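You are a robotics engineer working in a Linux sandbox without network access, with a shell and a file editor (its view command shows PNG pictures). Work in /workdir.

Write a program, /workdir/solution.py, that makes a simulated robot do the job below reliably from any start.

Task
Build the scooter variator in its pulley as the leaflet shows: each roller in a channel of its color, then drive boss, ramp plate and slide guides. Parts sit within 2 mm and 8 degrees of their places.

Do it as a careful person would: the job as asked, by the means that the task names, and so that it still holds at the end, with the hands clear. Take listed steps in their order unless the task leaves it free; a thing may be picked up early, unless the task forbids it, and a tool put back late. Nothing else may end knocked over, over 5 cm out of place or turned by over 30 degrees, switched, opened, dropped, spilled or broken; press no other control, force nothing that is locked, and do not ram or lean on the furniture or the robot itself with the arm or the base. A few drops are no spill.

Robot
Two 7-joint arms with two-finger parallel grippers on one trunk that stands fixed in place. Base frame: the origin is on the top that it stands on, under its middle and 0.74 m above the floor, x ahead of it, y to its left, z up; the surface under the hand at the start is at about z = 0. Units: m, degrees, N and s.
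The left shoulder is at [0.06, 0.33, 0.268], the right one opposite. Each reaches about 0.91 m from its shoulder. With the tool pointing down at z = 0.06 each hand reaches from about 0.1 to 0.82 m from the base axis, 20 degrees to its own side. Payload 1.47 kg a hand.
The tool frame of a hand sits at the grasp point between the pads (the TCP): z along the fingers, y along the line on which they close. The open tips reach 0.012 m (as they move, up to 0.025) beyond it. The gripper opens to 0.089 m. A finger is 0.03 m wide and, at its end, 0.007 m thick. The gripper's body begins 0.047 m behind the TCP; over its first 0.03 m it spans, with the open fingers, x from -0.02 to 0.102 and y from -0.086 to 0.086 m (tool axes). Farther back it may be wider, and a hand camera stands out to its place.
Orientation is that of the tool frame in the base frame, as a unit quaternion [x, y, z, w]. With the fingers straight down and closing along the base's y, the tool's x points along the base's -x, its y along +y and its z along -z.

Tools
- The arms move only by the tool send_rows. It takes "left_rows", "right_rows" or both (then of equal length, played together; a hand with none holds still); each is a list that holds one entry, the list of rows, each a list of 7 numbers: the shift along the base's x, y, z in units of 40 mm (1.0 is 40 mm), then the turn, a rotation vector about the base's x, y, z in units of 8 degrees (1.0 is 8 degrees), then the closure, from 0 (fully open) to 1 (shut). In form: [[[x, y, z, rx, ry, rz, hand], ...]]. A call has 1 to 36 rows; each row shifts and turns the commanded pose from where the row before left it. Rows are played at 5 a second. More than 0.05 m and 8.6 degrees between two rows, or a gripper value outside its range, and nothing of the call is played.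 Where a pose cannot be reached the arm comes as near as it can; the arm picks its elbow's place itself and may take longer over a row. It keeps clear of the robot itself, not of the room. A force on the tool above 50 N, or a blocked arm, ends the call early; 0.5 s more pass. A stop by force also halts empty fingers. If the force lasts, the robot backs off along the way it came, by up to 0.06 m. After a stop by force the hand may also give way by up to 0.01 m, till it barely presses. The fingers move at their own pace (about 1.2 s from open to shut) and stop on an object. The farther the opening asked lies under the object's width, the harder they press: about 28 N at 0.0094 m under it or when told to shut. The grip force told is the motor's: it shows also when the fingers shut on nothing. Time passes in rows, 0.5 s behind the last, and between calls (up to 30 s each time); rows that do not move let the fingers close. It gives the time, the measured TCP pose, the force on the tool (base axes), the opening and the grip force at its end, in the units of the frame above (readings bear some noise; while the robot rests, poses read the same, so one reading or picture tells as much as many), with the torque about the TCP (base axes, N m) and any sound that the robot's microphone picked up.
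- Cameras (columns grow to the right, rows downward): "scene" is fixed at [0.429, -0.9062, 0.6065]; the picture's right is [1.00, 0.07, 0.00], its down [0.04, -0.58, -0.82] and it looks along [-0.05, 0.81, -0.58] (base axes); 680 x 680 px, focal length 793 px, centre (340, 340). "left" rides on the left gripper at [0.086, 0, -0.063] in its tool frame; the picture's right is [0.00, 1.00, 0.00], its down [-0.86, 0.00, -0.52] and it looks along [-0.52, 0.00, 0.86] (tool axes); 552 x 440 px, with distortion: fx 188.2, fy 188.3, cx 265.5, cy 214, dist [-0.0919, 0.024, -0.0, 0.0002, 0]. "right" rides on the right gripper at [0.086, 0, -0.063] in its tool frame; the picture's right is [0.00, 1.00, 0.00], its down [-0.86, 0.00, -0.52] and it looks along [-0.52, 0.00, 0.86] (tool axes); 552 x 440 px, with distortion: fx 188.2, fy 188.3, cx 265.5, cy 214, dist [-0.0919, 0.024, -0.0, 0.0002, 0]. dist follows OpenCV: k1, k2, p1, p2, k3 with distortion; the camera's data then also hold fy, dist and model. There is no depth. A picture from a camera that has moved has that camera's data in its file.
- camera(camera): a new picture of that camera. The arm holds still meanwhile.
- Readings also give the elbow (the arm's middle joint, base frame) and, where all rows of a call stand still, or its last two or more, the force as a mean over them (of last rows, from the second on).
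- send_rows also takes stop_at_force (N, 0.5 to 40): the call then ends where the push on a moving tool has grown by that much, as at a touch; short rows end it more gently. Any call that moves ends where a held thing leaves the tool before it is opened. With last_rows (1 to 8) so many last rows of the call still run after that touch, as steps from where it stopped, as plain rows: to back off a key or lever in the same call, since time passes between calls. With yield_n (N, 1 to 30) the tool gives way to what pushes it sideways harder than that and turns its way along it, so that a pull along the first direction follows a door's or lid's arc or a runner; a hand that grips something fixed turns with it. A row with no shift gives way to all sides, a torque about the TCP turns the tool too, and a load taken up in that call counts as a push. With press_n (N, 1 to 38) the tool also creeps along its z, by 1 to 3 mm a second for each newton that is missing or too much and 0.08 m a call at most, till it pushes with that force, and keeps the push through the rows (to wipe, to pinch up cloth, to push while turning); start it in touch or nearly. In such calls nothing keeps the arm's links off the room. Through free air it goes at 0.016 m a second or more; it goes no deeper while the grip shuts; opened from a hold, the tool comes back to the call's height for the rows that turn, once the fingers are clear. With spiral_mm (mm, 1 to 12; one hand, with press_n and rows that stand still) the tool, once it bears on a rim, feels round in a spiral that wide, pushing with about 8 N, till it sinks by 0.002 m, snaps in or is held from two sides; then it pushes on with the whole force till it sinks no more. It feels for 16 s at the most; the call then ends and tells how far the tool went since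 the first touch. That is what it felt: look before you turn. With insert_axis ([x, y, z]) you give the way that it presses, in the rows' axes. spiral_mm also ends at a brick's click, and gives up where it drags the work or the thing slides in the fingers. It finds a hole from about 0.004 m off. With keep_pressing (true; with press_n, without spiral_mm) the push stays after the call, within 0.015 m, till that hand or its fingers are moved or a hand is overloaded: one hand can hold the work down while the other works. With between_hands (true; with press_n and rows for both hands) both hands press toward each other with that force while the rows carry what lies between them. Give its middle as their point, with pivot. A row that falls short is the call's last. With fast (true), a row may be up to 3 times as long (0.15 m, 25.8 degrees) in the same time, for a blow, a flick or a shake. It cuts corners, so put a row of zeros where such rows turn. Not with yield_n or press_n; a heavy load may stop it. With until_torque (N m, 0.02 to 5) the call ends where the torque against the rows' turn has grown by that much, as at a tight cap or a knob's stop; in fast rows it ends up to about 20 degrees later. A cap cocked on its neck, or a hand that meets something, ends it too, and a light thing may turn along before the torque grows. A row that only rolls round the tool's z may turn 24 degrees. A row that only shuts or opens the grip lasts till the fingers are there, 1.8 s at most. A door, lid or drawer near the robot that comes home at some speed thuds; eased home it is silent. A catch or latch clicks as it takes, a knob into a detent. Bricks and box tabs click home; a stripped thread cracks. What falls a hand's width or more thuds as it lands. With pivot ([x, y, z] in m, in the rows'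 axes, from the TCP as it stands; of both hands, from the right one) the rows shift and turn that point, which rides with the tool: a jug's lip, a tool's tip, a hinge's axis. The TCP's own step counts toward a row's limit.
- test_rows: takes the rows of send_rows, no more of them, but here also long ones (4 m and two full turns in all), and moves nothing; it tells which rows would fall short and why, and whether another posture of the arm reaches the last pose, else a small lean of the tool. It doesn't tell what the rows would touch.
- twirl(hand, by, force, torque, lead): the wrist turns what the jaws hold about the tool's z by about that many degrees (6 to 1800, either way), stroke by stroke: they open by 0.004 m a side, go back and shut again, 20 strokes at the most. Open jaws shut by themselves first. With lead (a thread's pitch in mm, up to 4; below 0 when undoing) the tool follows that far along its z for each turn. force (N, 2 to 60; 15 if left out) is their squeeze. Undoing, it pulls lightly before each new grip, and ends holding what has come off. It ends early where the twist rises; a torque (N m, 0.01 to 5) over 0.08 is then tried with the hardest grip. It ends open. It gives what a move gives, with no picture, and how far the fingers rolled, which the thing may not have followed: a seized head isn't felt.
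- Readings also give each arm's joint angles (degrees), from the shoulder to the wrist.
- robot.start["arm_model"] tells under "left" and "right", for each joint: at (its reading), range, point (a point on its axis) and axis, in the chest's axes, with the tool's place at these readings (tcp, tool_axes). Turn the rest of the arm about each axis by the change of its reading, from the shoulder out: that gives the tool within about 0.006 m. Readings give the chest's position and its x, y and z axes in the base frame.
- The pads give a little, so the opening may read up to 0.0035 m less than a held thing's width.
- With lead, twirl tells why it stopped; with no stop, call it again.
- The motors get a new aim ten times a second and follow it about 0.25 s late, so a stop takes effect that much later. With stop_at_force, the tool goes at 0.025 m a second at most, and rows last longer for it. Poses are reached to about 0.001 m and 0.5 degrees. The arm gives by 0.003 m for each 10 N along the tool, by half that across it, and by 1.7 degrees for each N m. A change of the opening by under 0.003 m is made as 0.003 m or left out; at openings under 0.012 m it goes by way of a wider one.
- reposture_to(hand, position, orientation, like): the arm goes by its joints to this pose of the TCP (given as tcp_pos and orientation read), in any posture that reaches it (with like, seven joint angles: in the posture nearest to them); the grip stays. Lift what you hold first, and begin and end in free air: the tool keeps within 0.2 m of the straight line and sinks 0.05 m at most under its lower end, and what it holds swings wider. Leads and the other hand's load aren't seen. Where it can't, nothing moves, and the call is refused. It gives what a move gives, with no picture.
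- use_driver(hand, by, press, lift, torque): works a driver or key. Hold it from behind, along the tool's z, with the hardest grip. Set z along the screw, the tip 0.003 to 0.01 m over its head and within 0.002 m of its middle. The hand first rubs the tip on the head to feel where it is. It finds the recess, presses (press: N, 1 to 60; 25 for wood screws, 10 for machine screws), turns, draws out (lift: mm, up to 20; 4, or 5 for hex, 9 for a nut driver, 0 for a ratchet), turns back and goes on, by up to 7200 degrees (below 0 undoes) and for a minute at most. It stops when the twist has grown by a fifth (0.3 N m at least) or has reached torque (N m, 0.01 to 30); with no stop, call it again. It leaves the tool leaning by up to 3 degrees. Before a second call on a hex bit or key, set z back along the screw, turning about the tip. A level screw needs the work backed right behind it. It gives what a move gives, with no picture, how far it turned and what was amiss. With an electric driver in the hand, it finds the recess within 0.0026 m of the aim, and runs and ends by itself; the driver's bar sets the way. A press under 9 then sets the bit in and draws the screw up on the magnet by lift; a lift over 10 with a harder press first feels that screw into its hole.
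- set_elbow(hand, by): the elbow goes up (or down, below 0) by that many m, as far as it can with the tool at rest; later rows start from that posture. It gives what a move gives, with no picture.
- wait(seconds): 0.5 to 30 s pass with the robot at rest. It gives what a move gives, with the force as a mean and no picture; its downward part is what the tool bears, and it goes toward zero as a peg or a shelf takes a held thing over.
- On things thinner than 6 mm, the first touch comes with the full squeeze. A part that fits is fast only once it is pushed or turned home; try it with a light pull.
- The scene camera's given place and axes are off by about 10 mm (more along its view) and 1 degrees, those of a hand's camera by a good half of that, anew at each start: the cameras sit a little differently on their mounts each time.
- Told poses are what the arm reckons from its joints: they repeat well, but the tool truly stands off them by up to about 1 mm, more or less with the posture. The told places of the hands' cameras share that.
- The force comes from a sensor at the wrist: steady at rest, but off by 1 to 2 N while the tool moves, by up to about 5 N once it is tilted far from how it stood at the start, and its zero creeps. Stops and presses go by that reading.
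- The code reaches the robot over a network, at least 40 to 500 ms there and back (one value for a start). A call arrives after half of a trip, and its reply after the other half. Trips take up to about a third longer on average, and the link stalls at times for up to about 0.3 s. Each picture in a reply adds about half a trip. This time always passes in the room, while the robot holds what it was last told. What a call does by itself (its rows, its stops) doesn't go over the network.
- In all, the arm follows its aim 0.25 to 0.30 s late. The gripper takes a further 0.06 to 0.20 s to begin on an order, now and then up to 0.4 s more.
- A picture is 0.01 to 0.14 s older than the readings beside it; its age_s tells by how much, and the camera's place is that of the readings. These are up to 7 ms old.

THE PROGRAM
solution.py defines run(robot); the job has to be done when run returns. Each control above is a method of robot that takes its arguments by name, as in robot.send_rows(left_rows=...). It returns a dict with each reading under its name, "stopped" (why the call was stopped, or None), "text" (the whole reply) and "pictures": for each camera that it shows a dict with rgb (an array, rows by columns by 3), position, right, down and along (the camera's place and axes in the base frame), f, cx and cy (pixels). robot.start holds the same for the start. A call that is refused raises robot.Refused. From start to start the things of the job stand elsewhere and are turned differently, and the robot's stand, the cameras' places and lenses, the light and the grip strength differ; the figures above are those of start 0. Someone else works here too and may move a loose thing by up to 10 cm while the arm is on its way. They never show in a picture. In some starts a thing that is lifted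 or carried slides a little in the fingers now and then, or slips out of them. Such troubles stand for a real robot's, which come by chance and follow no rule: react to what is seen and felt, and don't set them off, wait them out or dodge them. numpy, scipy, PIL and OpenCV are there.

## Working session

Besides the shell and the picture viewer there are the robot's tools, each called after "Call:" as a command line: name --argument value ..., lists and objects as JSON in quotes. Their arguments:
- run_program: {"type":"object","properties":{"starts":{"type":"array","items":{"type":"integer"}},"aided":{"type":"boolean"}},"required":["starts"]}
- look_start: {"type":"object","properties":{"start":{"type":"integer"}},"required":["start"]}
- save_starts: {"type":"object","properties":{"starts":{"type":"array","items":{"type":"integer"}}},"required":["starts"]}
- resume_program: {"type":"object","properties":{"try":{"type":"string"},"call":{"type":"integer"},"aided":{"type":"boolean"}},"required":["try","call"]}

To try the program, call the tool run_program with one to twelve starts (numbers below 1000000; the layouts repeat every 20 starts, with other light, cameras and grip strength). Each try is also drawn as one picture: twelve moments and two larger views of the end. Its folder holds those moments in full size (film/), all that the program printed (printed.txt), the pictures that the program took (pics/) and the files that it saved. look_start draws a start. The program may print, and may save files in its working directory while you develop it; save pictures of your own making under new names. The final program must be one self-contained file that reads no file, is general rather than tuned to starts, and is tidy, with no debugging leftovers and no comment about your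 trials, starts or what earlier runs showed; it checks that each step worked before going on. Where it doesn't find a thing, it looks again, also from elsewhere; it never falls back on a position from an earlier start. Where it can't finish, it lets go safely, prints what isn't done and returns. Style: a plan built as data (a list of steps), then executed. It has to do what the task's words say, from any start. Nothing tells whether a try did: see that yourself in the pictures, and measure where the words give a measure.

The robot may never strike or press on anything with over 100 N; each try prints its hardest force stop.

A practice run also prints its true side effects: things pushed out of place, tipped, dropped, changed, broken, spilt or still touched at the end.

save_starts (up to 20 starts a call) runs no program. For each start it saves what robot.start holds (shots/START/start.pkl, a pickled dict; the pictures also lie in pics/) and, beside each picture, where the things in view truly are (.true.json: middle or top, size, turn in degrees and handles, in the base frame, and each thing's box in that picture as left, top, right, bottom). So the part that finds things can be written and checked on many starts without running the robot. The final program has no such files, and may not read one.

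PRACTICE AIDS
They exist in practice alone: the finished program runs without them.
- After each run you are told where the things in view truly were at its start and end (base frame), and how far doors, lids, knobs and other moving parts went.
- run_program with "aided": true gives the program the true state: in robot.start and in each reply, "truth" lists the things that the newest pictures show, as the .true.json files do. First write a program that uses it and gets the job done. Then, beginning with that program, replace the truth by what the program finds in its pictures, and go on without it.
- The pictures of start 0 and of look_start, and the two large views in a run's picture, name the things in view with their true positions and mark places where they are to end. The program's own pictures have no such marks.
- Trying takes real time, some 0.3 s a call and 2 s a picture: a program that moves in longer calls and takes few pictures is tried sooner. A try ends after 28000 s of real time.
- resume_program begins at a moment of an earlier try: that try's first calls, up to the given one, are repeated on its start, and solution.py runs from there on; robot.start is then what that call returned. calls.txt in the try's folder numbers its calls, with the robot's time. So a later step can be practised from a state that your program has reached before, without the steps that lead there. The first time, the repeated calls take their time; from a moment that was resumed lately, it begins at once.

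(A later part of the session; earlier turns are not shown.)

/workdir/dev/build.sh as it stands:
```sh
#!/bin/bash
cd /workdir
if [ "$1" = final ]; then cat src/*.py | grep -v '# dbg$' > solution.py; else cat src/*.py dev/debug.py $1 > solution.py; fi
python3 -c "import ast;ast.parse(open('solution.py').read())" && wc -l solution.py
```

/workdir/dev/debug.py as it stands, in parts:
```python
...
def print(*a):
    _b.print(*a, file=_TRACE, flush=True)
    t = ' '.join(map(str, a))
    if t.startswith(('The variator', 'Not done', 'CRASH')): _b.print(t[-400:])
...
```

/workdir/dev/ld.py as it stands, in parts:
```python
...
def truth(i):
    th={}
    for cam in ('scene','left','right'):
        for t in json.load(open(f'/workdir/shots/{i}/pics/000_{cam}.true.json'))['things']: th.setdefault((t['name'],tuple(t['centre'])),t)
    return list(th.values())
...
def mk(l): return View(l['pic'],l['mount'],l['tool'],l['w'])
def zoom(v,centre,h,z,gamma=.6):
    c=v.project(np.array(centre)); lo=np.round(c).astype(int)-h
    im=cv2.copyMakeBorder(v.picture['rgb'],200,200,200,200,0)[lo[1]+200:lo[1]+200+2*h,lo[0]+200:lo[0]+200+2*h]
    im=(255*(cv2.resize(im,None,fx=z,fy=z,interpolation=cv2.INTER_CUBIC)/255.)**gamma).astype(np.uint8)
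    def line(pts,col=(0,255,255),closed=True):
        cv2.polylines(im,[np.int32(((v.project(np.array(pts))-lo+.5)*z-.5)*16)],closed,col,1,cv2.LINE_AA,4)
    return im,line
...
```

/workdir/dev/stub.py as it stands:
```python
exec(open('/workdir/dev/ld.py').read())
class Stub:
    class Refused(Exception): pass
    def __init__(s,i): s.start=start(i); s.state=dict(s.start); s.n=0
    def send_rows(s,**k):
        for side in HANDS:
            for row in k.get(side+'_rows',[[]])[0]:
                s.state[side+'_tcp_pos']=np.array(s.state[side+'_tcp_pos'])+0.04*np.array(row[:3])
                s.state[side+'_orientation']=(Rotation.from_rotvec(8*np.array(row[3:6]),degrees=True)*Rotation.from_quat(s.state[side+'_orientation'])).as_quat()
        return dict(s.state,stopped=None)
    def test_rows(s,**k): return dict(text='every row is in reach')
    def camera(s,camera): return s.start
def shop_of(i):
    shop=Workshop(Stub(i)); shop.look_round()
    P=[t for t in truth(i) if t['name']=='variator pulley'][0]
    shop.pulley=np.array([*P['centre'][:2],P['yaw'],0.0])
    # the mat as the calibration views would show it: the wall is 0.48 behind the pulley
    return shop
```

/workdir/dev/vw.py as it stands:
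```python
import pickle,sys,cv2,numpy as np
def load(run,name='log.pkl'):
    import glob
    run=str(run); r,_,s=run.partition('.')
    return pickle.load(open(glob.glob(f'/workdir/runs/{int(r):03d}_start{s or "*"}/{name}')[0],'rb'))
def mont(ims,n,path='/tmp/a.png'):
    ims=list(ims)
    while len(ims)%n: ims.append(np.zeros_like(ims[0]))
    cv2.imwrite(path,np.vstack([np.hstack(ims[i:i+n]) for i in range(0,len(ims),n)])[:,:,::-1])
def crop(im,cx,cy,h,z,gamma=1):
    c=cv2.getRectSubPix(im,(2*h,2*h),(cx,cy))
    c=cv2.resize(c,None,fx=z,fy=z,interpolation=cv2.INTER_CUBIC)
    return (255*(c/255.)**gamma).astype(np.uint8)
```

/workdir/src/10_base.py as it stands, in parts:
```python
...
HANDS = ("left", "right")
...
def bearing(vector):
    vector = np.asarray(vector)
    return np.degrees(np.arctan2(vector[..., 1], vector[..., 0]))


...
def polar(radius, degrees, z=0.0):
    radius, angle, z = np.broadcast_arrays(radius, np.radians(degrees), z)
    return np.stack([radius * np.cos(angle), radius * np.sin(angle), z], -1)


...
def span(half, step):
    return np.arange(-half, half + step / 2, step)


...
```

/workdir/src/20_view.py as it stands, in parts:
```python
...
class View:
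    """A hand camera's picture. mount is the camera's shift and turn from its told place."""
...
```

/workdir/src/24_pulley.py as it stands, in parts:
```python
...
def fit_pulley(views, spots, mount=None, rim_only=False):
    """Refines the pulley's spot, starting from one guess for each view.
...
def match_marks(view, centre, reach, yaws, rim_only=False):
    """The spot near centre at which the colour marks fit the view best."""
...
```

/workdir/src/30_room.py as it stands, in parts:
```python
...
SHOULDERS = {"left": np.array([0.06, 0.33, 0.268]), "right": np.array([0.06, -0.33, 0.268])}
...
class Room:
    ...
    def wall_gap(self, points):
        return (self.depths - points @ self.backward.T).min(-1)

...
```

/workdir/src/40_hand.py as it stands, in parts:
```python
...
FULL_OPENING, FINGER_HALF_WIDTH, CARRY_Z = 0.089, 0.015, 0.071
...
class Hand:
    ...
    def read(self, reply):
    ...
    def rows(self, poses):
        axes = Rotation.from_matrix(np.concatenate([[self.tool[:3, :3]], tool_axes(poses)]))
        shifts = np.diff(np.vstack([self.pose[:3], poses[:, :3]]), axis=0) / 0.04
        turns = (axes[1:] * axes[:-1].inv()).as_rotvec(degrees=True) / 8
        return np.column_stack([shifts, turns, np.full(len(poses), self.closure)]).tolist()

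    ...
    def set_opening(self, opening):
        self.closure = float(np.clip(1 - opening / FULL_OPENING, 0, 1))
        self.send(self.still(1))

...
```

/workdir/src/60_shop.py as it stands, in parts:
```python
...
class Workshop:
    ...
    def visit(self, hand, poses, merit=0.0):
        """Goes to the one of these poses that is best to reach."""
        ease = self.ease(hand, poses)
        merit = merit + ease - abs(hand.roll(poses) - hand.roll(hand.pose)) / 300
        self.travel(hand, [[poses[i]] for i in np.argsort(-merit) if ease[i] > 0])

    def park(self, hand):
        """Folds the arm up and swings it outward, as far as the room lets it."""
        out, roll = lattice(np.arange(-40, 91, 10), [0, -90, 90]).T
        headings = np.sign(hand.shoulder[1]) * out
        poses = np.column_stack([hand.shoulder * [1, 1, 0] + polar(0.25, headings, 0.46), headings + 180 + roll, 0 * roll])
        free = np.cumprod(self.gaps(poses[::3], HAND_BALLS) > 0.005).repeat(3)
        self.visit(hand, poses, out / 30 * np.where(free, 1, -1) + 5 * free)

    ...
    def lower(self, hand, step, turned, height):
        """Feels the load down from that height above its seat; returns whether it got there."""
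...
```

```bash
cd /workdir && cat runs/026_start2/trace.txt | cut -c1-420
```

```text
  first look [  0.597   0.223 -74.4  ] 2.24 [0.298 0.156 0.   ] 3.11
[[0.0, 0.0, 1.0], [-0.5456, 0.838, 0.0], [0.1823, 0.1187, 0.9761], [-0.6796, 0.7326, 0.0378], [0.7297, 0.6804, -0.0681], [-0.682, 0.7314, -0.0002], [0.0002, -0.0001, -1.0]] [[-175.0, 175.0], [-116.0, 118.0], [-175.0, 175.0], [-3.0, 181.0], [-175.0, 175.0], [-95.0, 178.0], [-175.0, 175.0]] [33.07, 12.56, 10.02, 81.53, -2.19, 86.09, -136.96]
normal J [ 17. -46.  12. 159.  10.  67. -99.] elbow [-0.17  0.04  0.51] t 19.2
repostured J [ 60. -12. -25. 134. 174. -58.  98.] elbow [0.01 0.03 0.56] t 25.0
  (0.25, 0, 0.1, 90) J [ 78.  -3. -76. 141. 175. -40.  96.] elbow [0.05 0.01 0.56] t 34.4
90  0.11:(row 1: the arm would meet the robot's body; short 0.12:(row 1: the arm would meet the robot's body; short 0.13:(row 1: the arm would meet the robot's body; short 0.14:(row 2: the arm would meet the robot's body; short 0.15:ok 0.17:ok 0.19:ok 0.21:ok
  (0.16, 0, 0.1, 90) J [ 54. -27. -40. 161. 155. -43. 126.] elbow [-0.03  0.1   0.55] t 37.9
  (0.25, -30, 0.15, 90) J [ 80. -10. -44. 138. 171. -49. 102.] elbow [0.03 0.02 0.56] t 40.9
  (0.25, 0, 0.1, -90) J [ 99. -42. -77. 148. 128. -57. -29.] elbow [0.08 0.18 0.49] t 48.6
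-90  0.11:(row 1: the arm would meet the robot's body; short 0.12:(row 1: the arm would meet the robot's body; short 0.13:(row 1: the arm would meet the robot's body; short 0.14:(row 2: the arm would meet the robot's body; short 0.15:ok 0.17:ok 0.19:ok 0.21:ok
  (0.16, 0, 0.1, -90) J [ 83. -48. -55. 165. 133. -58. -21.] elbow [0.02 0.2  0.49] t 52.0
  (0.25, -30, 0.15, -90) J [122. -39. -68. 142. 139. -62. -39.] elbow [0.13 0.12 0.51] t 55.0
  (0.25, 0, 0.1, 130) J [ 75.  -3. -73. 141. 176. -40. 135.] elbow [0.05 0.01 0.56] t 63.8
130  0.11:(row 1: the arm would meet the robot's body; short 0.12:(row 2: the arm would meet the robot's body; short 0.13:ok 0.14:ok 0.15:ok 0.17:ok 0.19:ok 0.21:ok
  (0.25, -30, 0.15, 130) J [ 86. -11. -49. 138. 169. -49. 144.] elbow [0.04 0.03 0.56] t 67.5
  (0.25, 0, 0.1, -130) J [105. -64. -76. 150. 115. -74. -55.] elbow [0.12 0.24 0.41] t 78.0
-130  0.11:(row 1: the arm would meet the robot's body; short 0.12:(row 2: the arm would meet the robot's body; short 0.13:ok 0.14:ok 0.15:ok 0.17:ok 0.19:ok 0.21:ok
  (0.25, -30, 0.15, -130) J [132. -60. -67. 146. 125. -77. -60.] elbow [0.2  0.15 0.43] t 81.7
  (0.25, 0, 0.1, 0) J [ 93. -24. -79. 144. 146. -46.  40.] elbow [0.06 0.1  0.54] t 88.2
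0  0.11:(row 1: the arm would meet the robot's body; short 0.12:(row 1: the arm would meet the robot's body; short 0.13:(row 1: the arm would meet the robot's body; short 0.14:(row 1: the arm would meet the robot's body; short 0.15:(row 1: the arm would meet the robot's body; short 0.17:(row 2: the arm would meet the robot's body; short 0.19:ok 0.21:ok
  (0.25, -30, 0.15, 0) J [110. -23. -66. 140. 154. -54.  33.] elbow [0.08 0.07 0.55] t 92.0
  (0.3, -50, 0.1, 0, 20) J [ 175.  -58. -100.  119.  132.  -79.   51.] elbow [ 0.26 -0.03  0.42] t 94.9
  (0.3, -50, 0.1, 90, 20) J [148. -40. -96. 131. 152. -48. 110.] elbow [0.19 0.06 0.49] t 99.4
    [unreach] left [  0.253   0.1     0.1    40.    -20.   ] 1 left hand would fall short: row 1 (row 1: joint 1 at its end (1 is at the shoulder); short by 0.001 m and 4.0 degrees; another posture of the arm reaches the last pose)
  (0.3, -50, 0.1, 90, -20) J [148. -40. -96. 131. 152. -48. 110.] elbow [0.19 0.06 0.49] t 100.6
  (0.3, -50, 0.1, 0, 0) J [160. -49. -86. 138. 123. -63.  61.] elbow [0.22 0.03 0.46] t 105.0
    [unreach] left [  0.214  -0.093   0.1   -70.      0.   ] 1 left hand would fall short: row 1 (row 1: joint 1 at its end (1 is at the shoulder); short by 0.134 m and 14.0 degrees; another posture of the arm reaches the last pose)
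  (0.45, -70, 0.1, 0, 0) J [160. -49. -86. 138. 123. -63.  61.] elbow [0.22 0.03 0.46] t 106.2
    [unreach] left [   0.234   -0.149    0.1   -160.       0.   ] 1 left hand would fall short: row 1 (row 1: joint 1 at its end (1 is at the shoulder); short by 0.185 m and 82.0 degrees; another posture of the arm reaches the last pose)
  (0.51, -70, 0.1, -90, 0) J [160. -49. -86. 138. 123. -63.  61.] elbow [0.22 0.03 0.46] t 107.4
  (0.3, -70, 0.28, -90) J [168. -37. -66. 117. 146. -81. -48.] elbow [ 0.17 -0.01  0.52] t 112.3
  (0.25, -30, 0.2, 0) J [102. -25. -56. 135. 156. -62.  31.] elbow [0.06 0.09 0.55] t 117.7
  (0.25, -30, 0.2, 90) J [ 76. -15. -38. 134. 169. -58. 104.] elbow [0.02 0.04 0.56] t 122.2
repostured J [ 94. -73. -48. 154. -45.  91. -44.] elbow [0.06 0.27 0.39] t 128.2
normal J [-26. -65.  44. 156.  39.  84.  51.] elbow [-0.21  0.14  0.43] t 140.0
repostured J [ 88. -18. -48. 134. 165. -59. -70.] elbow [ 0.04 -0.06  0.56] t 145.3
  (0.25, 0, 0.1, 90) J [ 75.  -4. -72. 142. 173. -40. -82.] elbow [ 0.05 -0.02  0.56] t 154.6
90  0.11:(row 1: the arm would meet the robot's body; short 0.12:(row 1: the arm would meet the robot's body; short 0.13:(row 1: the arm would meet the robot's body; short 0.14:(row 2: the arm would meet the robot's body; short 0.15:ok 0.17:ok 0.19:ok 0.21:ok
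  (0.16, 0, 0.1, 90) J [ 55. -27. -41. 161. 154. -43. -53.] elbow [-0.03 -0.1   0.55] t 158.1
  (0.25, -30, 0.15, 90) J [ 81. -10. -46. 138. 170. -49. -78.] elbow [ 0.04 -0.02  0.56] t 161.1
  (0.25, 0, 0.1, -90) J [ 79.  -2. -78. 141. 176. -40.  94.] elbow [ 0.05 -0.01  0.56] t 168.9
-90  0.11:(row 1: the arm would meet the robot's body; short 0.12:(row 1: the arm would meet the robot's body; short 0.13:(row 1: the arm would meet the robot's body; short 0.14:(row 2: the arm would meet the robot's body; short 0.15:ok 0.17:ok 0.19:ok 0.21:ok
  (0.16, 0, 0.1, -90) J [ 55. -27. -40. 161. 154. -44. 127.] elbow [-0.03 -0.1   0.55] t 172.5
  (0.25, -30, 0.15, -90) J [ 82. -10. -46. 138. 170. -49. 102.] elbow [ 0.04 -0.02  0.56] t 175.5
  (0.25, 0, 0.1, 130) J [104. -59. -76. 150. 118. -70. -58.] elbow [ 0.11 -0.23  0.43] t 184.2
130  0.11:(row 1: the arm would meet the robot's body; short 0.12:(row 2: the arm would meet the robot's body; short 0.13:ok 0.14:ok 0.15:ok 0.17:ok 0.19:ok 0.21:ok
  (0.25, -30, 0.15, 130) J [129. -56. -67. 145. 127. -73. -64.] elbow [ 0.18 -0.15  0.45] t 187.9
  (0.25, 0, 0.1, -130) J [ 75.  -3. -73. 141. 175. -40. 136.] elbow [ 0.05 -0.01  0.56] t 198.4
-130  0.11:(row 1: the arm would meet the robot's body; short 0.12:(row 2: the arm would meet the robot's body; short 0.13:ok 0.14:ok 0.15:ok 0.17:ok 0.19:ok 0.21:ok
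  (0.25, -30, 0.15, -130) J [ 83. -10. -48. 138. 170. -49. 142.] elbow [ 0.04 -0.02  0.56] t 202.1
  (0.25, 0, 0.1, 0) J [ 97. -35. -78. 146. 135. -52.  52.] elbow [ 0.07 -0.15  0.52] t 208.6
0  0.11:(row 1: the arm would meet the robot's body; short 0.12:(row 1: the arm would meet the robot's body; short 0.13:(row 1: the arm would meet the robot's body; short 0.14:(row 1: the arm would meet the robot's body; short 0.15:(row 1: the arm would meet the robot's body; short 0.17:(row 2: the arm would meet the robot's body; short 0.19:ok 0.21:ok
  (0.25, -30, 0.15, 0) J [118. -33. -67. 142. 143. -58.  46.] elbow [ 0.11 -0.1   0.53] t 212.3
  (0.3, -50, 0.1, 0, 20) J [ 176.  -58. -100.  119.  132.  -79.   51.] elbow [0.26 0.03 0.42] t 215.2
    [unreach] right [  0.253  -0.1     0.1   140.     20.   ] 1 right hand would fall short: row 1 (row 1: joint 1, 6 at its end (1 is at the shoulder); short by 0.003 m and 74.0 degrees; another posture of the arm reaches the last pose)
  (0.3, -50, 0.1, 90, 20) J [ 176.  -58. -100.  119.  132.  -79.   51.] elbow [0.26 0.03 0.42] t 216.4
  (0.3, -50, 0.1, 90, -20) J [150. -82. -78. 138. 116. -75. -33.] elbow [ 0.27 -0.1   0.32] t 221.3
  (0.3, -50, 0.1, 0, 0) J [160. -49. -86. 138. 122. -64.  62.] elbow [ 0.22 -0.03  0.46] t 225.8
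    [unreach] right [ 0.214  0.093  0.1   70.     0.   ] 1 right hand would fall short: row 1 (row 1: joint 1 at its end (1 is at the shoulder); short by 0.135 m and 14.0 degrees; another posture of the arm reaches the last pose)
  (0.45, -70, 0.1, 0, 0) J [160. -49. -86. 138. 122. -64.  62.] elbow [ 0.22 -0.03  0.46] t 227.0
    [unreach] right [  0.234   0.149   0.1   -20.      0.   ] 1 right hand would fall short: row 1 (row 1: joint 1 at its end (1 is at the shoulder); short by 0.184 m and 52.0 degrees; another posture of the arm reaches the last pose)
  (0.51, -70, 0.1, -90, 0) J [160. -49. -86. 138. 122. -64.  62.] elbow [ 0.22 -0.03  0.46] t 228.2
  (0.3, -70, 0.28, -90) J [156. -22. -68. 115. 159. -75. 116.] elbow [0.11 0.01 0.55] t 232.1
  (0.25, -30, 0.2, 0) J [128. -55. -61. 140. 133. -79.  63.] elbow [ 0.18 -0.15  0.46] t 235.5
  (0.25, -30, 0.2, 90) J [128. -55. -61. 140. 133. -79. -27.] elbow [ 0.17 -0.15  0.46] t 240.0
repostured J [-20. -61.  41. 156.  36.  80.  55.] elbow [-0.21  0.12  0.44] t 245.3
Not done: red roller at 0 degrees, red roller at 120 degrees, red roller at 240 degrees, yellow roller at 60 degrees, yellow roller at 180 degrees, yellow roller at 300 degrees, drive boss, ramp plate, slide guide at 30 degrees, slide guide at 150 degrees, slide guide at 270 degrees
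[calls 223]
```

```bash
cd /workdir && cat > /tmp/r.py <<'E'
exec(open('/workdir/dev/ld.py').read())
for t in truth(13):
    if 'roller' in t['name']: print({k:v for k,v in t.items() if k!='box'})
L=load('24.2')
idx=[i for i,l in enumerate(L) if l['tag']=='examine']
print(idx)
ims=[]
for i in (idx[0],idx[1],idx[-22],idx[-21]):
    v=mk(L[i]); im,line=zoom(v,[0.247,0.367,0.01],100,4,0.8); ims.append(im); print(i,v.position.round(3))
mont(ims,2)
E
python3 /tmp/r.py
```

```text
{'name': 'red roller', 'centre': [0.072, -0.144, 0.02], 'size': [0.02, 0.02, 0.015], 'yaw': -53.0, 'tilt': 90, 'foot_top_z': [0.009, 0.031]}
{'name': 'yellow roller', 'centre': [0.104, -0.185, 0.02], 'size': [0.02, 0.02, 0.015], 'yaw': -53.0, 'tilt': 90, 'foot_top_z': [0.009, 0.031]}
{'name': 'red roller', 'centre': [0.135, -0.227, 0.02], 'size': [0.02, 0.02, 0.015], 'yaw': -53.0, 'tilt': 90, 'foot_top_z': [0.009, 0.031]}
{'name': 'yellow roller', 'centre': [0.115, -0.111, 0.02], 'size': [0.02, 0.02, 0.015], 'yaw': -53.0, 'tilt': 90, 'foot_top_z': [0.009, 0.031]}
{'name': 'red roller', 'centre': [0.147, -0.152, 0.02], 'size': [0.02, 0.02, 0.015], 'yaw': -53.0, 'tilt': 90, 'foot_top_z': [0.009, 0.031]}
{'name': 'yellow roller', 'centre': [0.178, -0.194, 0.02], 'size': [0.02, 0.02, 0.015], 'yaw': -53.0, 'tilt': 90, 'foot_top_z': [0.009, 0.031]}
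{'name': 'roller rest', 'centre': [0.126, -0.169, 0.007], 'size': [0.16, 0.096, 0.014], 'yaw': -53.0, 'tilt': 0, 'foot_top_z': [0.0, 0.014]}
[5, 6, 10, 11, 15, 16, 27, 28, 32, 33, 37, 38, 42, 43, 44, 45, 46, 47, 48, 49, 54, 55, 59, 60, 61, 62, 63, 64, 65, 66, 67, 68, 69, 70, 71, 72, 73, 74, 75, 76]
5 [0.27  0.365 0.164]
6 [0.256 0.283 0.164]
48 [0.218 0.377 0.165]
49 [0.179 0.442 0.225]
```

View /tmp/a.png

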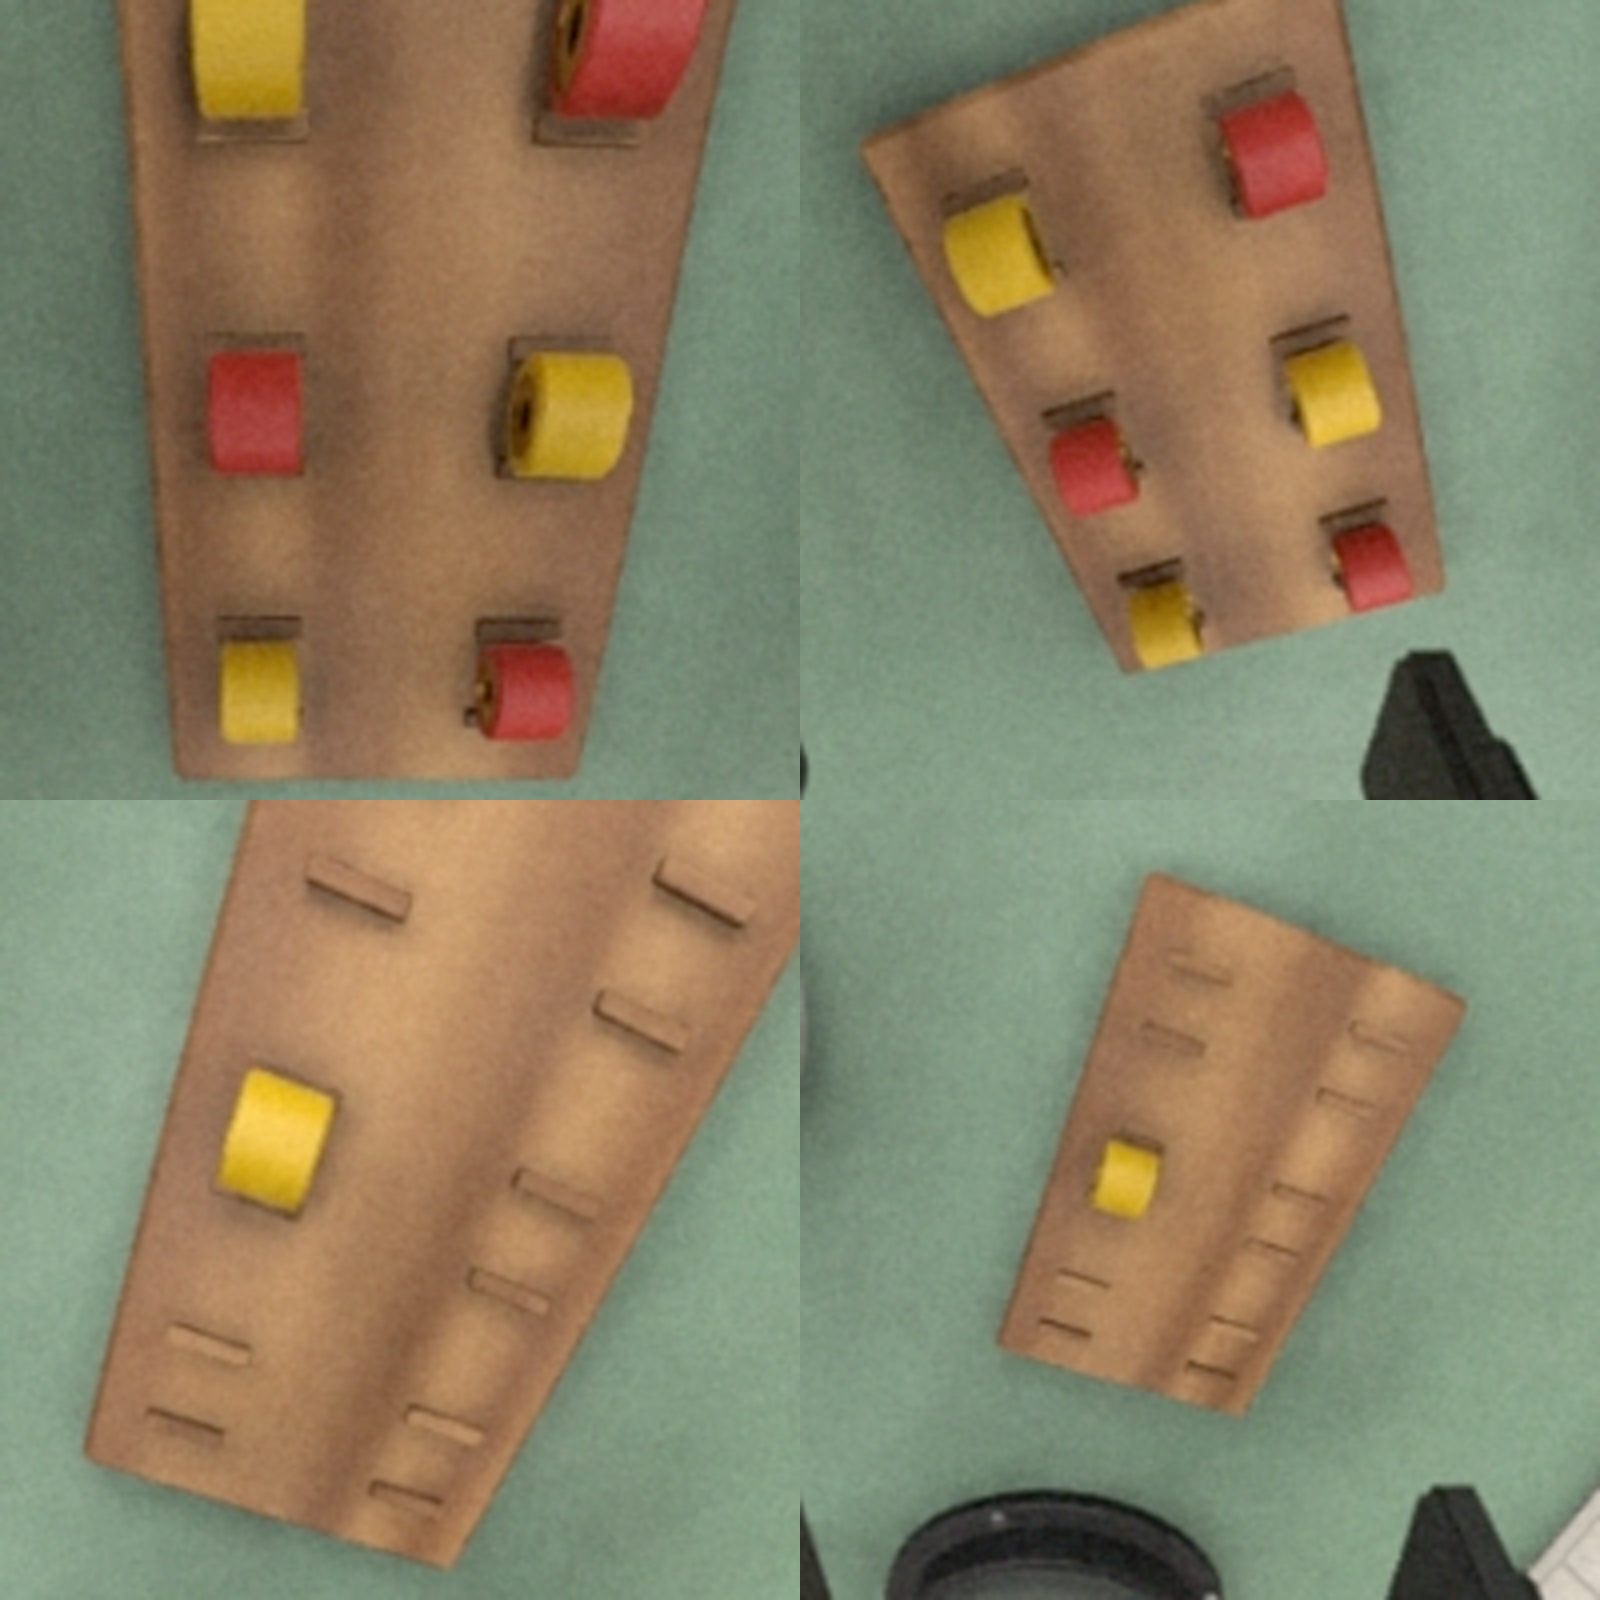

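```bash
cd /workdir && cat > /tmp/l.py <<'E'
exec(open('/workdir/dev/stub.py').read())
import builtins
for i in range(20):
    T=truth(i)
    P=[t for t in T if t['name']=='variator pulley'][0]; Lf=[t for t in T if t['name']=='leaflet'][0]
    n=polar(1,Lf['yaw']+90)[:2]; wall=np.dot(P['centre'][:2],n)+0.48
    _p=builtins.print; builtins.print=lambda *a,**k:None
    shop=shop_of(i); builtins.print=_p
    print(i,'normal',round(Lf['yaw']+90),'wall from shoulders',[round(wall-SHOULDERS[h][:2]@n,2) for h in HANDS],'believed',[round(float(shop.room.wall_gap(SHOULDERS[h])),2) for h in HANDS], 'pulley',round(float(shop.room.wall_gap(np.array(P['centre']))),2))
E
python3 /tmp/l.py
```

```text
0 normal 46 wall from shoulders [np.float64(0.3), np.float64(0.77)] believed [0.3, 0.78] pulley 0.49
1 normal -11 wall from shoulders [np.float64(0.71), np.float64(0.58)] believed [0.68, 0.64] pulley 0.48
2 normal 15 wall from shoulders [np.float64(0.67), np.float64(0.84)] believed [0.76, 0.84] pulley 0.54
3 normal -18 wall from shoulders [np.float64(0.72), np.float64(0.52)] believed [0.76, 0.65] pulley 0.54
4 normal -7 wall from shoulders [np.float64(0.7), np.float64(0.62)] believed [0.67, 0.67] pulley 0.48
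5 normal 52 wall from shoulders [np.float64(0.24), np.float64(0.76)] believed [0.25, 0.79] pulley 0.5
6 normal 9 wall from shoulders [np.float64(0.59), np.float64(0.69)] believed [0.62, 0.63] pulley 0.48
7 normal -43 wall from shoulders [np.float64(0.78), np.float64(0.33)] believed [0.77, 0.29] pulley 0.48
8 normal -45 wall from shoulders [np.float64(0.73), np.float64(0.26)] believed [0.74, 0.25] pulley 0.49
9 normal -56 wall from shoulders [np.float64(0.75), np.float64(0.2)] believed [0.78, 0.25] pulley 0.49
10 normal 1 wall from shoulders [np.float64(0.72), np.float64(0.73)] believed [0.72, 0.7] pulley 0.48
11 normal 2 wall from shoulders [np.float64(0.62), np.float64(0.64)] believed [0.63, 0.62] pulley 0.49
12 normal 7 wall from shoulders [np.float64(0.65), np.float64(0.73)] believed [0.69, 0.68] pulley 0.49
13 normal 40 wall from shoulders [np.float64(0.32), np.float64(0.74)] believed [0.25, 0.73] pulley 0.48
14 normal -4 wall from shoulders [np.float64(0.69), np.float64(0.64)] believed [0.68, 0.66] pulley 0.48
15 normal 0 wall from shoulders [np.float64(0.68), np.float64(0.68)] believed [0.68, 0.66] pulley 0.49
16 normal 42 wall from shoulders [np.float64(0.29), np.float64(0.73)] believed [0.24, 0.72] pulley 0.48
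17 normal -2 wall from shoulders [np.float64(0.63), np.float64(0.61)] believed [0.63, 0.63] pulley 0.49
18 normal 6 wall from shoulders [np.float64(0.6), np.float64(0.67)] believed [0.63, 0.61] pulley 0.48
19 normal -46 wall from shoulders [np.float64(0.77), np.float64(0.3)] believed [0.77, 0.29] pulley 0.47
```

```bash
cd /workdir && cat > /tmp/x.py <<'E'
def _x(shop, plan):
    robot = shop.robot
    for k in (0, 1):
        hand, other = shop.hands[k], shop.hands[1 - k]; side = hand.side; sg = np.sign(other.shoulder[1])
        shop.park(other)
        shop.visit(hand, np.array([[0.33, 0, 0.15, bearing(np.array([0.33, 0]) - hand.shoulder[:2]) + 180, 0]]))
        hand.set_opening(0.03)
        for pr, ph, pz in ((0.25, 90, 0.46), (0.42, 90, 0.32), (0.42, 130, 0.32)):
            shop.visit(other, np.array([np.r_[other.shoulder[:2] + polar(pr, sg * ph)[:2], pz, sg * ph + 180, 0]]))
            r = robot.wait(seconds=0.5)
            print(other.side, 'parked', pr, ph, 'J', np.round(r[other.side + '_joint angles']), 'elbow', (np.array(r[other.side + '_elbow']) - other.shoulder * [1, 1, 0]).round(2))
            for h in (0, -30, -60, -90):
                res = ''
                for roll in (-90, 0, 90):
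                    for rr in (0.14, 0.16, 0.18, 0.2, 0.22, 0.25):
                        p = other.shoulder[:2] + polar(rr, sg * h)[:2]; far = other.shoulder[:2] + polar(0.3, sg * h * 0.7)[:2]
                        yaw = bearing(p - hand.shoulder[:2]) + 180 + roll
                        way = np.array([[*far, 0.16, yaw, 0], [*p, 0.16, yaw, 0], [*p, 0.1, yaw, 0], [*p, 0.03, yaw, 0], [*p, 0.1, yaw, 0]])
                        t = robot.test_rows(**{side + '_rows': [hand.rows(way)]})['text']
                        if 'every row is in reach' in t.lower(): break
                    else: rr = 9
                    res += ' roll %d: %.2f' % (roll, rr)
                print('   heading', h, res)
        hand.set_opening(FULL_OPENING)
execute = _x
E
dev/build.sh /tmp/x.py
```

```text
1839 solution.py
```

Call:
run_program --starts '[17]' --aided true

```text
start 17: the program ran to its end; ended at 46 s after 165 calls; force stops 0; side effects: none; picture: runs/027_start17/film.png
truly, at the start (base frame, m): red roller middle [0.305, 0.338, 0.02], turned -103.0 degrees; yellow roller middle [0.294, 0.287, 0.02], turned -103.0 degrees; red roller middle [0.283, 0.237, 0.02], turned -103.0 degrees; yellow roller middle [0.358, 0.326, 0.02], turned -103.0 degrees; red roller middle [0.347, 0.276, 0.02], turned -103.0 degrees; yellow roller middle [0.335, 0.225, 0.02], turned -103.0 degrees; drive boss middle [0.108, -0.015, 0.025], turned -167.0 degrees; ramp plate middle [0.325, -0.235, 0.01], turned 173.0 degrees; slide guide middle [0.358, 0.128, 0.008], turned -71.0 degrees; slide guide middle [0.247, -0.086, 0.008], turned -92.0 degrees; slide guide middle [0.372, -0.14, 0.008], turned -138.0 degrees; leaflet middle [0.526, 0.033, 0.133], turned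 -92.0 degrees; roller rest middle [0.32, 0.281, 0.007], turned -103.0 degrees; variator pulley middle [0.205, 0.1, 0.035], turned -90.0 degrees
truly, at the end (base frame, m): red roller middle [0.305, 0.338, 0.02], turned -103.0 degrees; yellow roller middle [0.294, 0.287, 0.02], turned -103.0 degrees; red roller middle [0.283, 0.237, 0.02], turned -103.0 degrees; yellow roller middle [0.358, 0.326, 0.02], turned -103.0 degrees; red roller middle [0.347, 0.276, 0.02], turned -103.0 degrees; yellow roller middle [0.335, 0.225, 0.02], turned -103.0 degrees; drive boss middle [0.108, -0.015, 0.025], turned -167.0 degrees; ramp plate middle [0.325, -0.235, 0.01], turned 173.0 degrees; slide guide middle [0.358, 0.128, 0.008], turned -71.0 degrees; slide guide middle [0.247, -0.086, 0.008], turned -92.0 degrees; slide guide middle [0.372, -0.14, 0.008], turned -138.0 degrees
Not done: red roller at 0 degrees, red roller at 120 degrees, red roller at 240 degrees, yellow roller at 60 degrees, yellow roller at 180 degrees, yellow roller at 300 degrees, drive boss, ramp plate, slide guide at 30 degrees, slide guide at 150 degrees, slide guide at 270 degrees
```

```bash
cd /workdir && cat runs/027_start17/trace.txt | cut -c1-300
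```

```text
  first look [  0.531   0.027 -92.8  ] 2.79 [0.208 0.102 0.   ] 4.02
right parked 0.25 90 J [-73. -37.  -9. 110.  -6. 107.   8.] elbow [-0.05  0.13  0.53]
   heading 0  roll -90: 9.00 roll 0: 9.00 roll 90: 9.00
   heading -30  roll -90: 0.25 roll 0: 0.20 roll 90: 0.20
   heading -60  roll -90: 0.20 roll 0: 0.20 roll 90: 0.20
   heading -90  roll -90: 0.22 roll 0: 0.22 roll 90: 0.22
right parked 0.42 90 J [-70. -12. -18. 114.  -4.  78.   3.] elbow [-0.02  0.01  0.56]
   heading 0  roll -90: 9.00 roll 0: 9.00 roll 90: 9.00
   heading -30  roll -90: 0.25 roll 0: 0.20 roll 90: 0.20
   heading -60  roll -90: 0.18 roll 0: 0.22 roll 90: 0.18
   heading -90  roll -90: 0.14 roll 0: 0.18 roll 90: 0.14
right parked 0.42 130 J [-90. -14. -35. 114.  -9.  78.   8.] elbow [-0.03  0.03  0.56]
   heading 0  roll -90: 9.00 roll 0: 9.00 roll 90: 9.00
   heading -30  roll -90: 0.20 roll 0: 0.18 roll 90: 0.18
   heading -60  roll -90: 0.16 roll 0: 0.18 roll 90: 0.16
   heading -90  roll -90: 0.14 roll 0: 0.18 roll 90: 0.14
    [unreach] right [  0.33    0.      0.15  230.711   0.   ] 10 right hand would fall short: row 6, 7, 8, 9, 10 (row 6: the arm would meet the robot's body; short by 0.134 m and 18.0 degrees; another posture of the arm reaches the last pose)
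Giving up: the right hand finds no way
Not done: red roller at 0 degrees, red roller at 120 degrees, red roller at 240 degrees, yellow roller at 60 degrees, yellow roller at 180 degrees, yellow roller at 300 degrees, drive boss, ramp plate, slide guide at 30 degrees, slide guide at 150 degrees, slide guide at 270 degrees
[calls 165]
```

```bash
cd /workdir && awk '/state at call 81/,/state at call 147/' runs/024_start2/trace.txt | grep -v 'hypoth\|tilted' | cut -c1-200 | head -40; grep -h calibrated runs/02[34]*/trace.txt
```

```text
    [state at call 81, cpu 7]
    choices [(3.7, [0.23, 0.31], 'right', True), (2.8, [0.23, 0.31], 'left', True), (0.3, [0.23, 0.31], 'right', False)]
    [pic 17 calibrate]
    [pic 18 calibrate]
    [pic 19 calibrate]
    [pic 20 calibrate]
    [pic 21 calibrate]
  calibrated right [ 0.306   0.15   30.6295 -0.    ] [-0.0042  0.0036  0.0012  2.3855 -0.7258  1.2092] 18.2 5
red roller at 240 degrees: the pulley's marks are not seen clearly
red roller at 240 degrees
    [state at call 99, cpu 8]
    [pic 22 calibrate]
    [pic 23 calibrate]
    [pic 24 calibrate]
    [pic 25 calibrate]
    [pic 26 calibrate]
  calibrated right [ 0.3057  0.1497 33.5284  0.    ] [-0.0027 -0.0051  0.0117 -0.3542 -0.1411  0.1748] 93.5 4
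    choices [(2.1, [0.23, 0.31], 'left', True), (1.9, [0.23, 0.31], 'right', True), (1.0, [0.23, 0.31], 'right', False)]
    [pic 27 examine]
    [pic 28 examine]
    examined [230.1 314.3  20.8] 0.1 [230.1 313.8  19.8] 101.0 up [ 0. -1.  0.] 0.018
    choices [(2.8, [0.23, 0.31], 'left', True), (1.2, [0.23, 0.31], 'right', True), (0.4, [0.23, 0.31], 'left', False)]
    [pic 29 pick]
    again [0.  0.2 2.3] 0.014 grasp [-79.  24.] 0.015 0.028999999999999998
    gripped 0.0148 [-0.1 -0.3 -0.2] [-0.2 -0.4 -0.5]
    [pic 30 seat_straight] held [-0.5  0.1 -1.4] tilt 90
    pulley [-0.13  2.54 -0.06 -0.36] 57.0
    down [-0.2 -0.7  0.3 -0.1  0.1] [-0.1  0.2 -0.6]
    [pic 31 review]
    pulley [ 0.05 -0.78  1.43 -0.11] 129.0
yellow roller at 60 degrees
    [state at call 147, cpu 11]
  calibrated right [ 0.3579 -0.2081 74.9923  0.    ] [-0.0023 -0.0045 -0.      0.1086  0.3235 -0.4074] 104.6 5
  calibrated left [ 0.3571 -0.2074 80.289   0.    ] [-0.0043  0.0001 -0.0006 -0.1576  0.5755  0.1169] 93.6 5
  calibrated left [ 0.2545  0.1503 29.9457 -0.    ] [ 0.0018 -0.0006 -0.0017  0.226   0.343  -0.1643] 94.8 5
  calibrated right [ 0.2556  0.15   31.808   0.    ] [ 0.002   0.0056  0.0026 -0.5822 -0.3421 -0.5902] 73.6 5
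  calibrated left [ 0.2053  0.1505 29.695   0.    ] [-0.0024 -0.0035  0.0018 -0.7888 -0.1429 -0.3749] 74.25 4
  calibrated right [ 0.2053  0.1501 29.4161  0.    ] [ 0.003   0.0025  0.0033 -0.0317 -0.0857  0.2305] 51.8 5
  calibrated right [ 0.3565 -0.2788 74.959  -0.    ] [ 0.0036  0.0002 -0.0022 -0.2972 -0.0178 -0.5241] 97.6 5
  calibrated left [ 0.3571 -0.2782 78.6022  0.    ] [ 0.0044  0.0022  0.0069 -0.5721 -0.1965  0.4362] 116.8 5
  calibrated left [ 0.3052  0.1514 29.9212 -0.    ] [ 0.003  -0.0049 -0.0047 -0.1529  0.4951 -0.6124] 89.75 4
  calibrated right [ 0.306   0.15   30.6295 -0.    ] [-0.0042  0.0036  0.0012  2.3855 -0.7258  1.2092] 18.2 5
  calibrated right [ 0.3057  0.1497 33.5284  0.    ] [-0.0027 -0.0051  0.0117 -0.3542 -0.1411  0.1748] 93.5 4
  calibrated left [  0.3568   0.2789 104.8249  -0.    ] [-0.002  -0.      0.0076 -0.9637 -0.4682  0.0006] 93.8 5
  calibrated right [ 0.357   0.2809 98.9975 -0.    ] [-0.0006 -0.0017  0.0063  0.0995 -0.1572  0.0678] 52.6 5
```

```bash
cd /workdir && cat > /tmp/c.py <<'E'
exec(open('/workdir/dev/ld.py').read())
L=load('24.2')
for idx in (range(17,22),range(22,27),range(0,5)):
    views=[View(L[i]['pic'],np.zeros(6),L[i]['tool'],L[i]['w']) for i in idx]
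    c=L[17]['pulley']; spots=[]
    for v in views:
        s,f=match_marks(v,c,0.03,np.arange(0,120,3)); print(s.round(4),round(f,2),v.position.round(3)); spots.append(s)
    for it in range(2):
        spot,mount,a=fit_pulley(views,spots,np.zeros(6)); print(spot.round(4),mount.round(4),a)
        spots=[match_marks(v,spot,0.01,spot[2]+span(6,3))[0] for v in views]
E
python3 /tmp/c.py
```

```text
[ 0.3118  0.1547 33.      0.    ] 0.56 [0.265 0.182 0.177]
[ 0.3153  0.1497 29.25    0.    ] 0.51 [0.241 0.254 0.209]
[ 0.3078  0.1427 36.75    0.    ] 0.54 [0.368 0.19  0.178]
[ 0.3038  0.1377 36.      0.    ] 0.45 [0.408 0.213 0.207]
[ 0.3018  0.1522 33.75    0.    ] 0.5 [0.35  0.081 0.178]
[ 0.3065  0.1507 33.0673 -0.    ] [ 0.0003 -0.0003  0.0013  1.3382 -1.8342 -0.1693] 21.6
[ 0.3058  0.1498 33.6191  0.    ] [-0.0028 -0.0046  0.0116 -0.1152 -0.1158  0.0823] 92.6
[ 0.2963  0.1457 32.25    0.    ] 0.46 [0.412 0.094 0.177]
[ 0.3073  0.1392 36.      0.    ] 0.56 [0.356 0.198 0.208]
[ 0.3068  0.1442 36.      0.    ] 0.56 [0.364 0.183 0.178]
[ 0.3133  0.1477 33.      0.    ] 0.5 [0.287 0.263 0.207]
[ 0.3108  0.1577 33.      0.    ] 0.51 [0.193 0.145 0.178]
[ 0.3055  0.1498 30.7962  0.    ] [ 0.0085 -0.0074  0.0039 -1.2729 -4.4529  1.2905] 26.0
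[ 0.3056  0.1497 33.5571  0.    ] [-0.0028 -0.0053  0.0117 -0.3925 -0.1044  0.1544] 85.8
[ 0.2993  0.1482 29.25    0.    ] 0.63 [0.371 0.236 0.178]
[ 0.2983  0.1542 29.25    0.    ] 0.73 [0.352 0.192 0.207]
[ 0.3053  0.1582 29.25    0.    ] 0.39 [0.377 0.054 0.178]
[ 0.3083  0.1577 29.25    0.    ] 0.72 [0.328 0.103 0.208]
[ 0.3128  0.1502 29.25    0.    ] 0.52 [0.198 0.075 0.178]
[ 0.3051  0.1514 29.8784 -0.    ] [ 0.0033 -0.0052 -0.0047 -0.2414  0.3935 -0.6125] 87.8
[ 0.3051  0.1514 29.8784 -0.    ] [ 0.0033 -0.0052 -0.0047 -0.2414  0.3935 -0.6125] 87.8
```

```bash
cd /workdir && cat > /tmp/c.py <<'E'
exec(open('/workdir/dev/ld.py').read())
rng=np.random.default_rng(0)
def calib(views, centre, rim_only, rounds):
    yaws=np.arange(0,120,3); spots=[]; fits=[]
    for v in views:
        s,f=match_marks(v,centre,0.03,yaws,rim_only); spots.append(s); fits.append(f)
        centre,yaws=spots[0],spots[0][2]+span(9,3)
    out=[]; mount=np.zeros(6)
    for it in range(rounds):
        spot,mount,a=fit_pulley(views,spots,mount,rim_only); out.append(round(a))
        spots=[match_marks(v,spot,0.01,spot[2]+span(6,3),rim_only)[0] for v in views]
    return spot,mount,out,min(fits)
for run,idx,rim in (('24.2',range(17,22),0),('24.2',range(0,5),0),('24.8',range(103,108),1),('24.1',range(35,40),0)):
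    L=load(run); good=L[idx[-1]+1+5*(idx[0]==17)]
    for k in range(6):
        err=rng.normal(size=6)*[.005,.005,.009,.7,.7,.7]
        views=[]
        for i in idx:
            v=View(L[i]['pic'],good['mount']+err,L[i]['tool'],L[i]['w'])
            pic=dict(L[i]['pic'],position=v.position,right=v.axes[:,0],down=v.axes[:,1],along=v.axes[:,2])
            views.append(View(pic,np.zeros(6),L[i]['tool'],L[i]['w']))
        t=time.time(); spot,mount,out,f=calib(views,good['pulley']+[.008,-.008,0,0],rim,4)
        print(run,(err[:3]*1e3).round(),out,round(f,2),((mount+err)*[1e3,1e3,1e3,1,1,1]).round(1),round(time.time()-t,1))
E
python3 /tmp/c.py
```

```text
24.2 [ 1. -1.  6.] [93, 92, 92, 92] 0.48 [-5.8  0.3 16.4  0.  -0.6  0.7] 1.1
24.2 [ 7.  5. -6.] [18, 21, 24, 24] 0.43 [14.7 14.   1.9  3.6 -7.   0.1] 1.1
24.2 [-12.  -1. -11.] [16, 24, 25, 24] 0.43 [14.7 14.2  1.9  3.6 -7.   0.1] 1.1
24.2 [ 2.  5. -1.] [18, 93, 93, 93] 0.45 [-5.7  0.5 16.4  0.  -0.6  0.7] 1.0
24.2 [ 5.  0. -7.] [17, 22, 25, 24] 0.44 [14.5 14.   1.8  3.6 -6.9  0.1] 1.2
24.2 [-5. -1. -1.] [25, 93, 92, 92] 0.45 [-5.9  0.4 16.4  0.  -0.6  0.7] 1.1
24.2 [-3. -1.  7.] [88, 88, 88, 88] 0.27 [ 0.3 -0.5  0.  -0.1 -0.1  0. ] 0.9
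24.2 [7. 4. 2.] [89, 89, 89, 89] 0.4 [ 0.3 -0.2 -0.2 -0.1 -0.1  0. ] 0.9
24.2 [9. 7. 3.] [89, 89, 89, 89] 0.41 [ 0.3 -0.3 -0.2 -0.1 -0.1  0. ] 1.0
24.2 [-6.  2.  4.] [87, 87, 87, 87] 0.34 [ 0.4 -0.2  0.  -0.1 -0.1 -0. ] 0.9
24.2 [-2. -6. 16.] [89, 89, 89, 89] 0.24 [ 0.4 -0.2  0.1 -0.1 -0.1  0. ] 1.0
24.2 [8. 7. 6.] [89, 89, 89, 89] 0.42 [ 0.4 -0.2 -0.2 -0.1 -0.1  0. ] 1.0
24.8 [ 5. -3. 16.] [7, 53, 53, 53] 0.33 [-0.1  0.3  0.1 -0.  -0.  -0. ] 0.9
24.8 [ 0. 10.  2.] [52, 52, 52, 52] 0.66 [ 0.1 -0.  -0.1 -0.  -0.  -0. ] 0.7
24.8 [-6.  3.  5.] [53, 53, 53, 53] 0.33 [-0.1 -0.2 -0.   0.  -0.   0. ] 0.6
24.8 [-1.  8. -4.] [52, 52, 52, 52] 0.61 [-0.1 -0.1 -0.1 -0.  -0.  -0. ] 0.7
24.8 [  1.  -3. -12.] [14, 53, 53, 53] 0.61 [ 0.  -0.2  0.  -0.  -0.  -0. ] 0.8
24.8 [-1. -5.  8.] [4, 3, 3, 3] 0.33 [ 16.4 -28.4  31.5 -11.3  -2.6  12.5] 1.9
24.1 [-11.   2.  -5.] [74, 74, 74, 74] 0.52 [ 0.1  0.  -0.1 -0.   0.   0. ] 1.1
24.1 [ 3. -4. 13.] [17, 75, 74, 74] 0.35 [ 0.1  0.  -0.  -0.   0.  -0. ] 1.1
24.1 [4. 4. 1.] [74, 74, 74, 74] 0.53 [ 0.1 -0.1 -0.1 -0.   0.  -0. ] 1.0
24.1 [-7.  1. -5.] [74, 74, 74, 74] 0.53 [ 0.1 -0.1 -0.2 -0.   0.   0. ] 0.9
24.1 [ 2.  7. -0.] [73, 73, 73, 73] 0.53 [-0.  0.  0.  0. -0. -0.] 0.9
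24.1 [-12.   6.   3.] [74, 74, 74, 74] 0.52 [ 0.   0.1 -0.   0.   0.   0. ] 1.0
```

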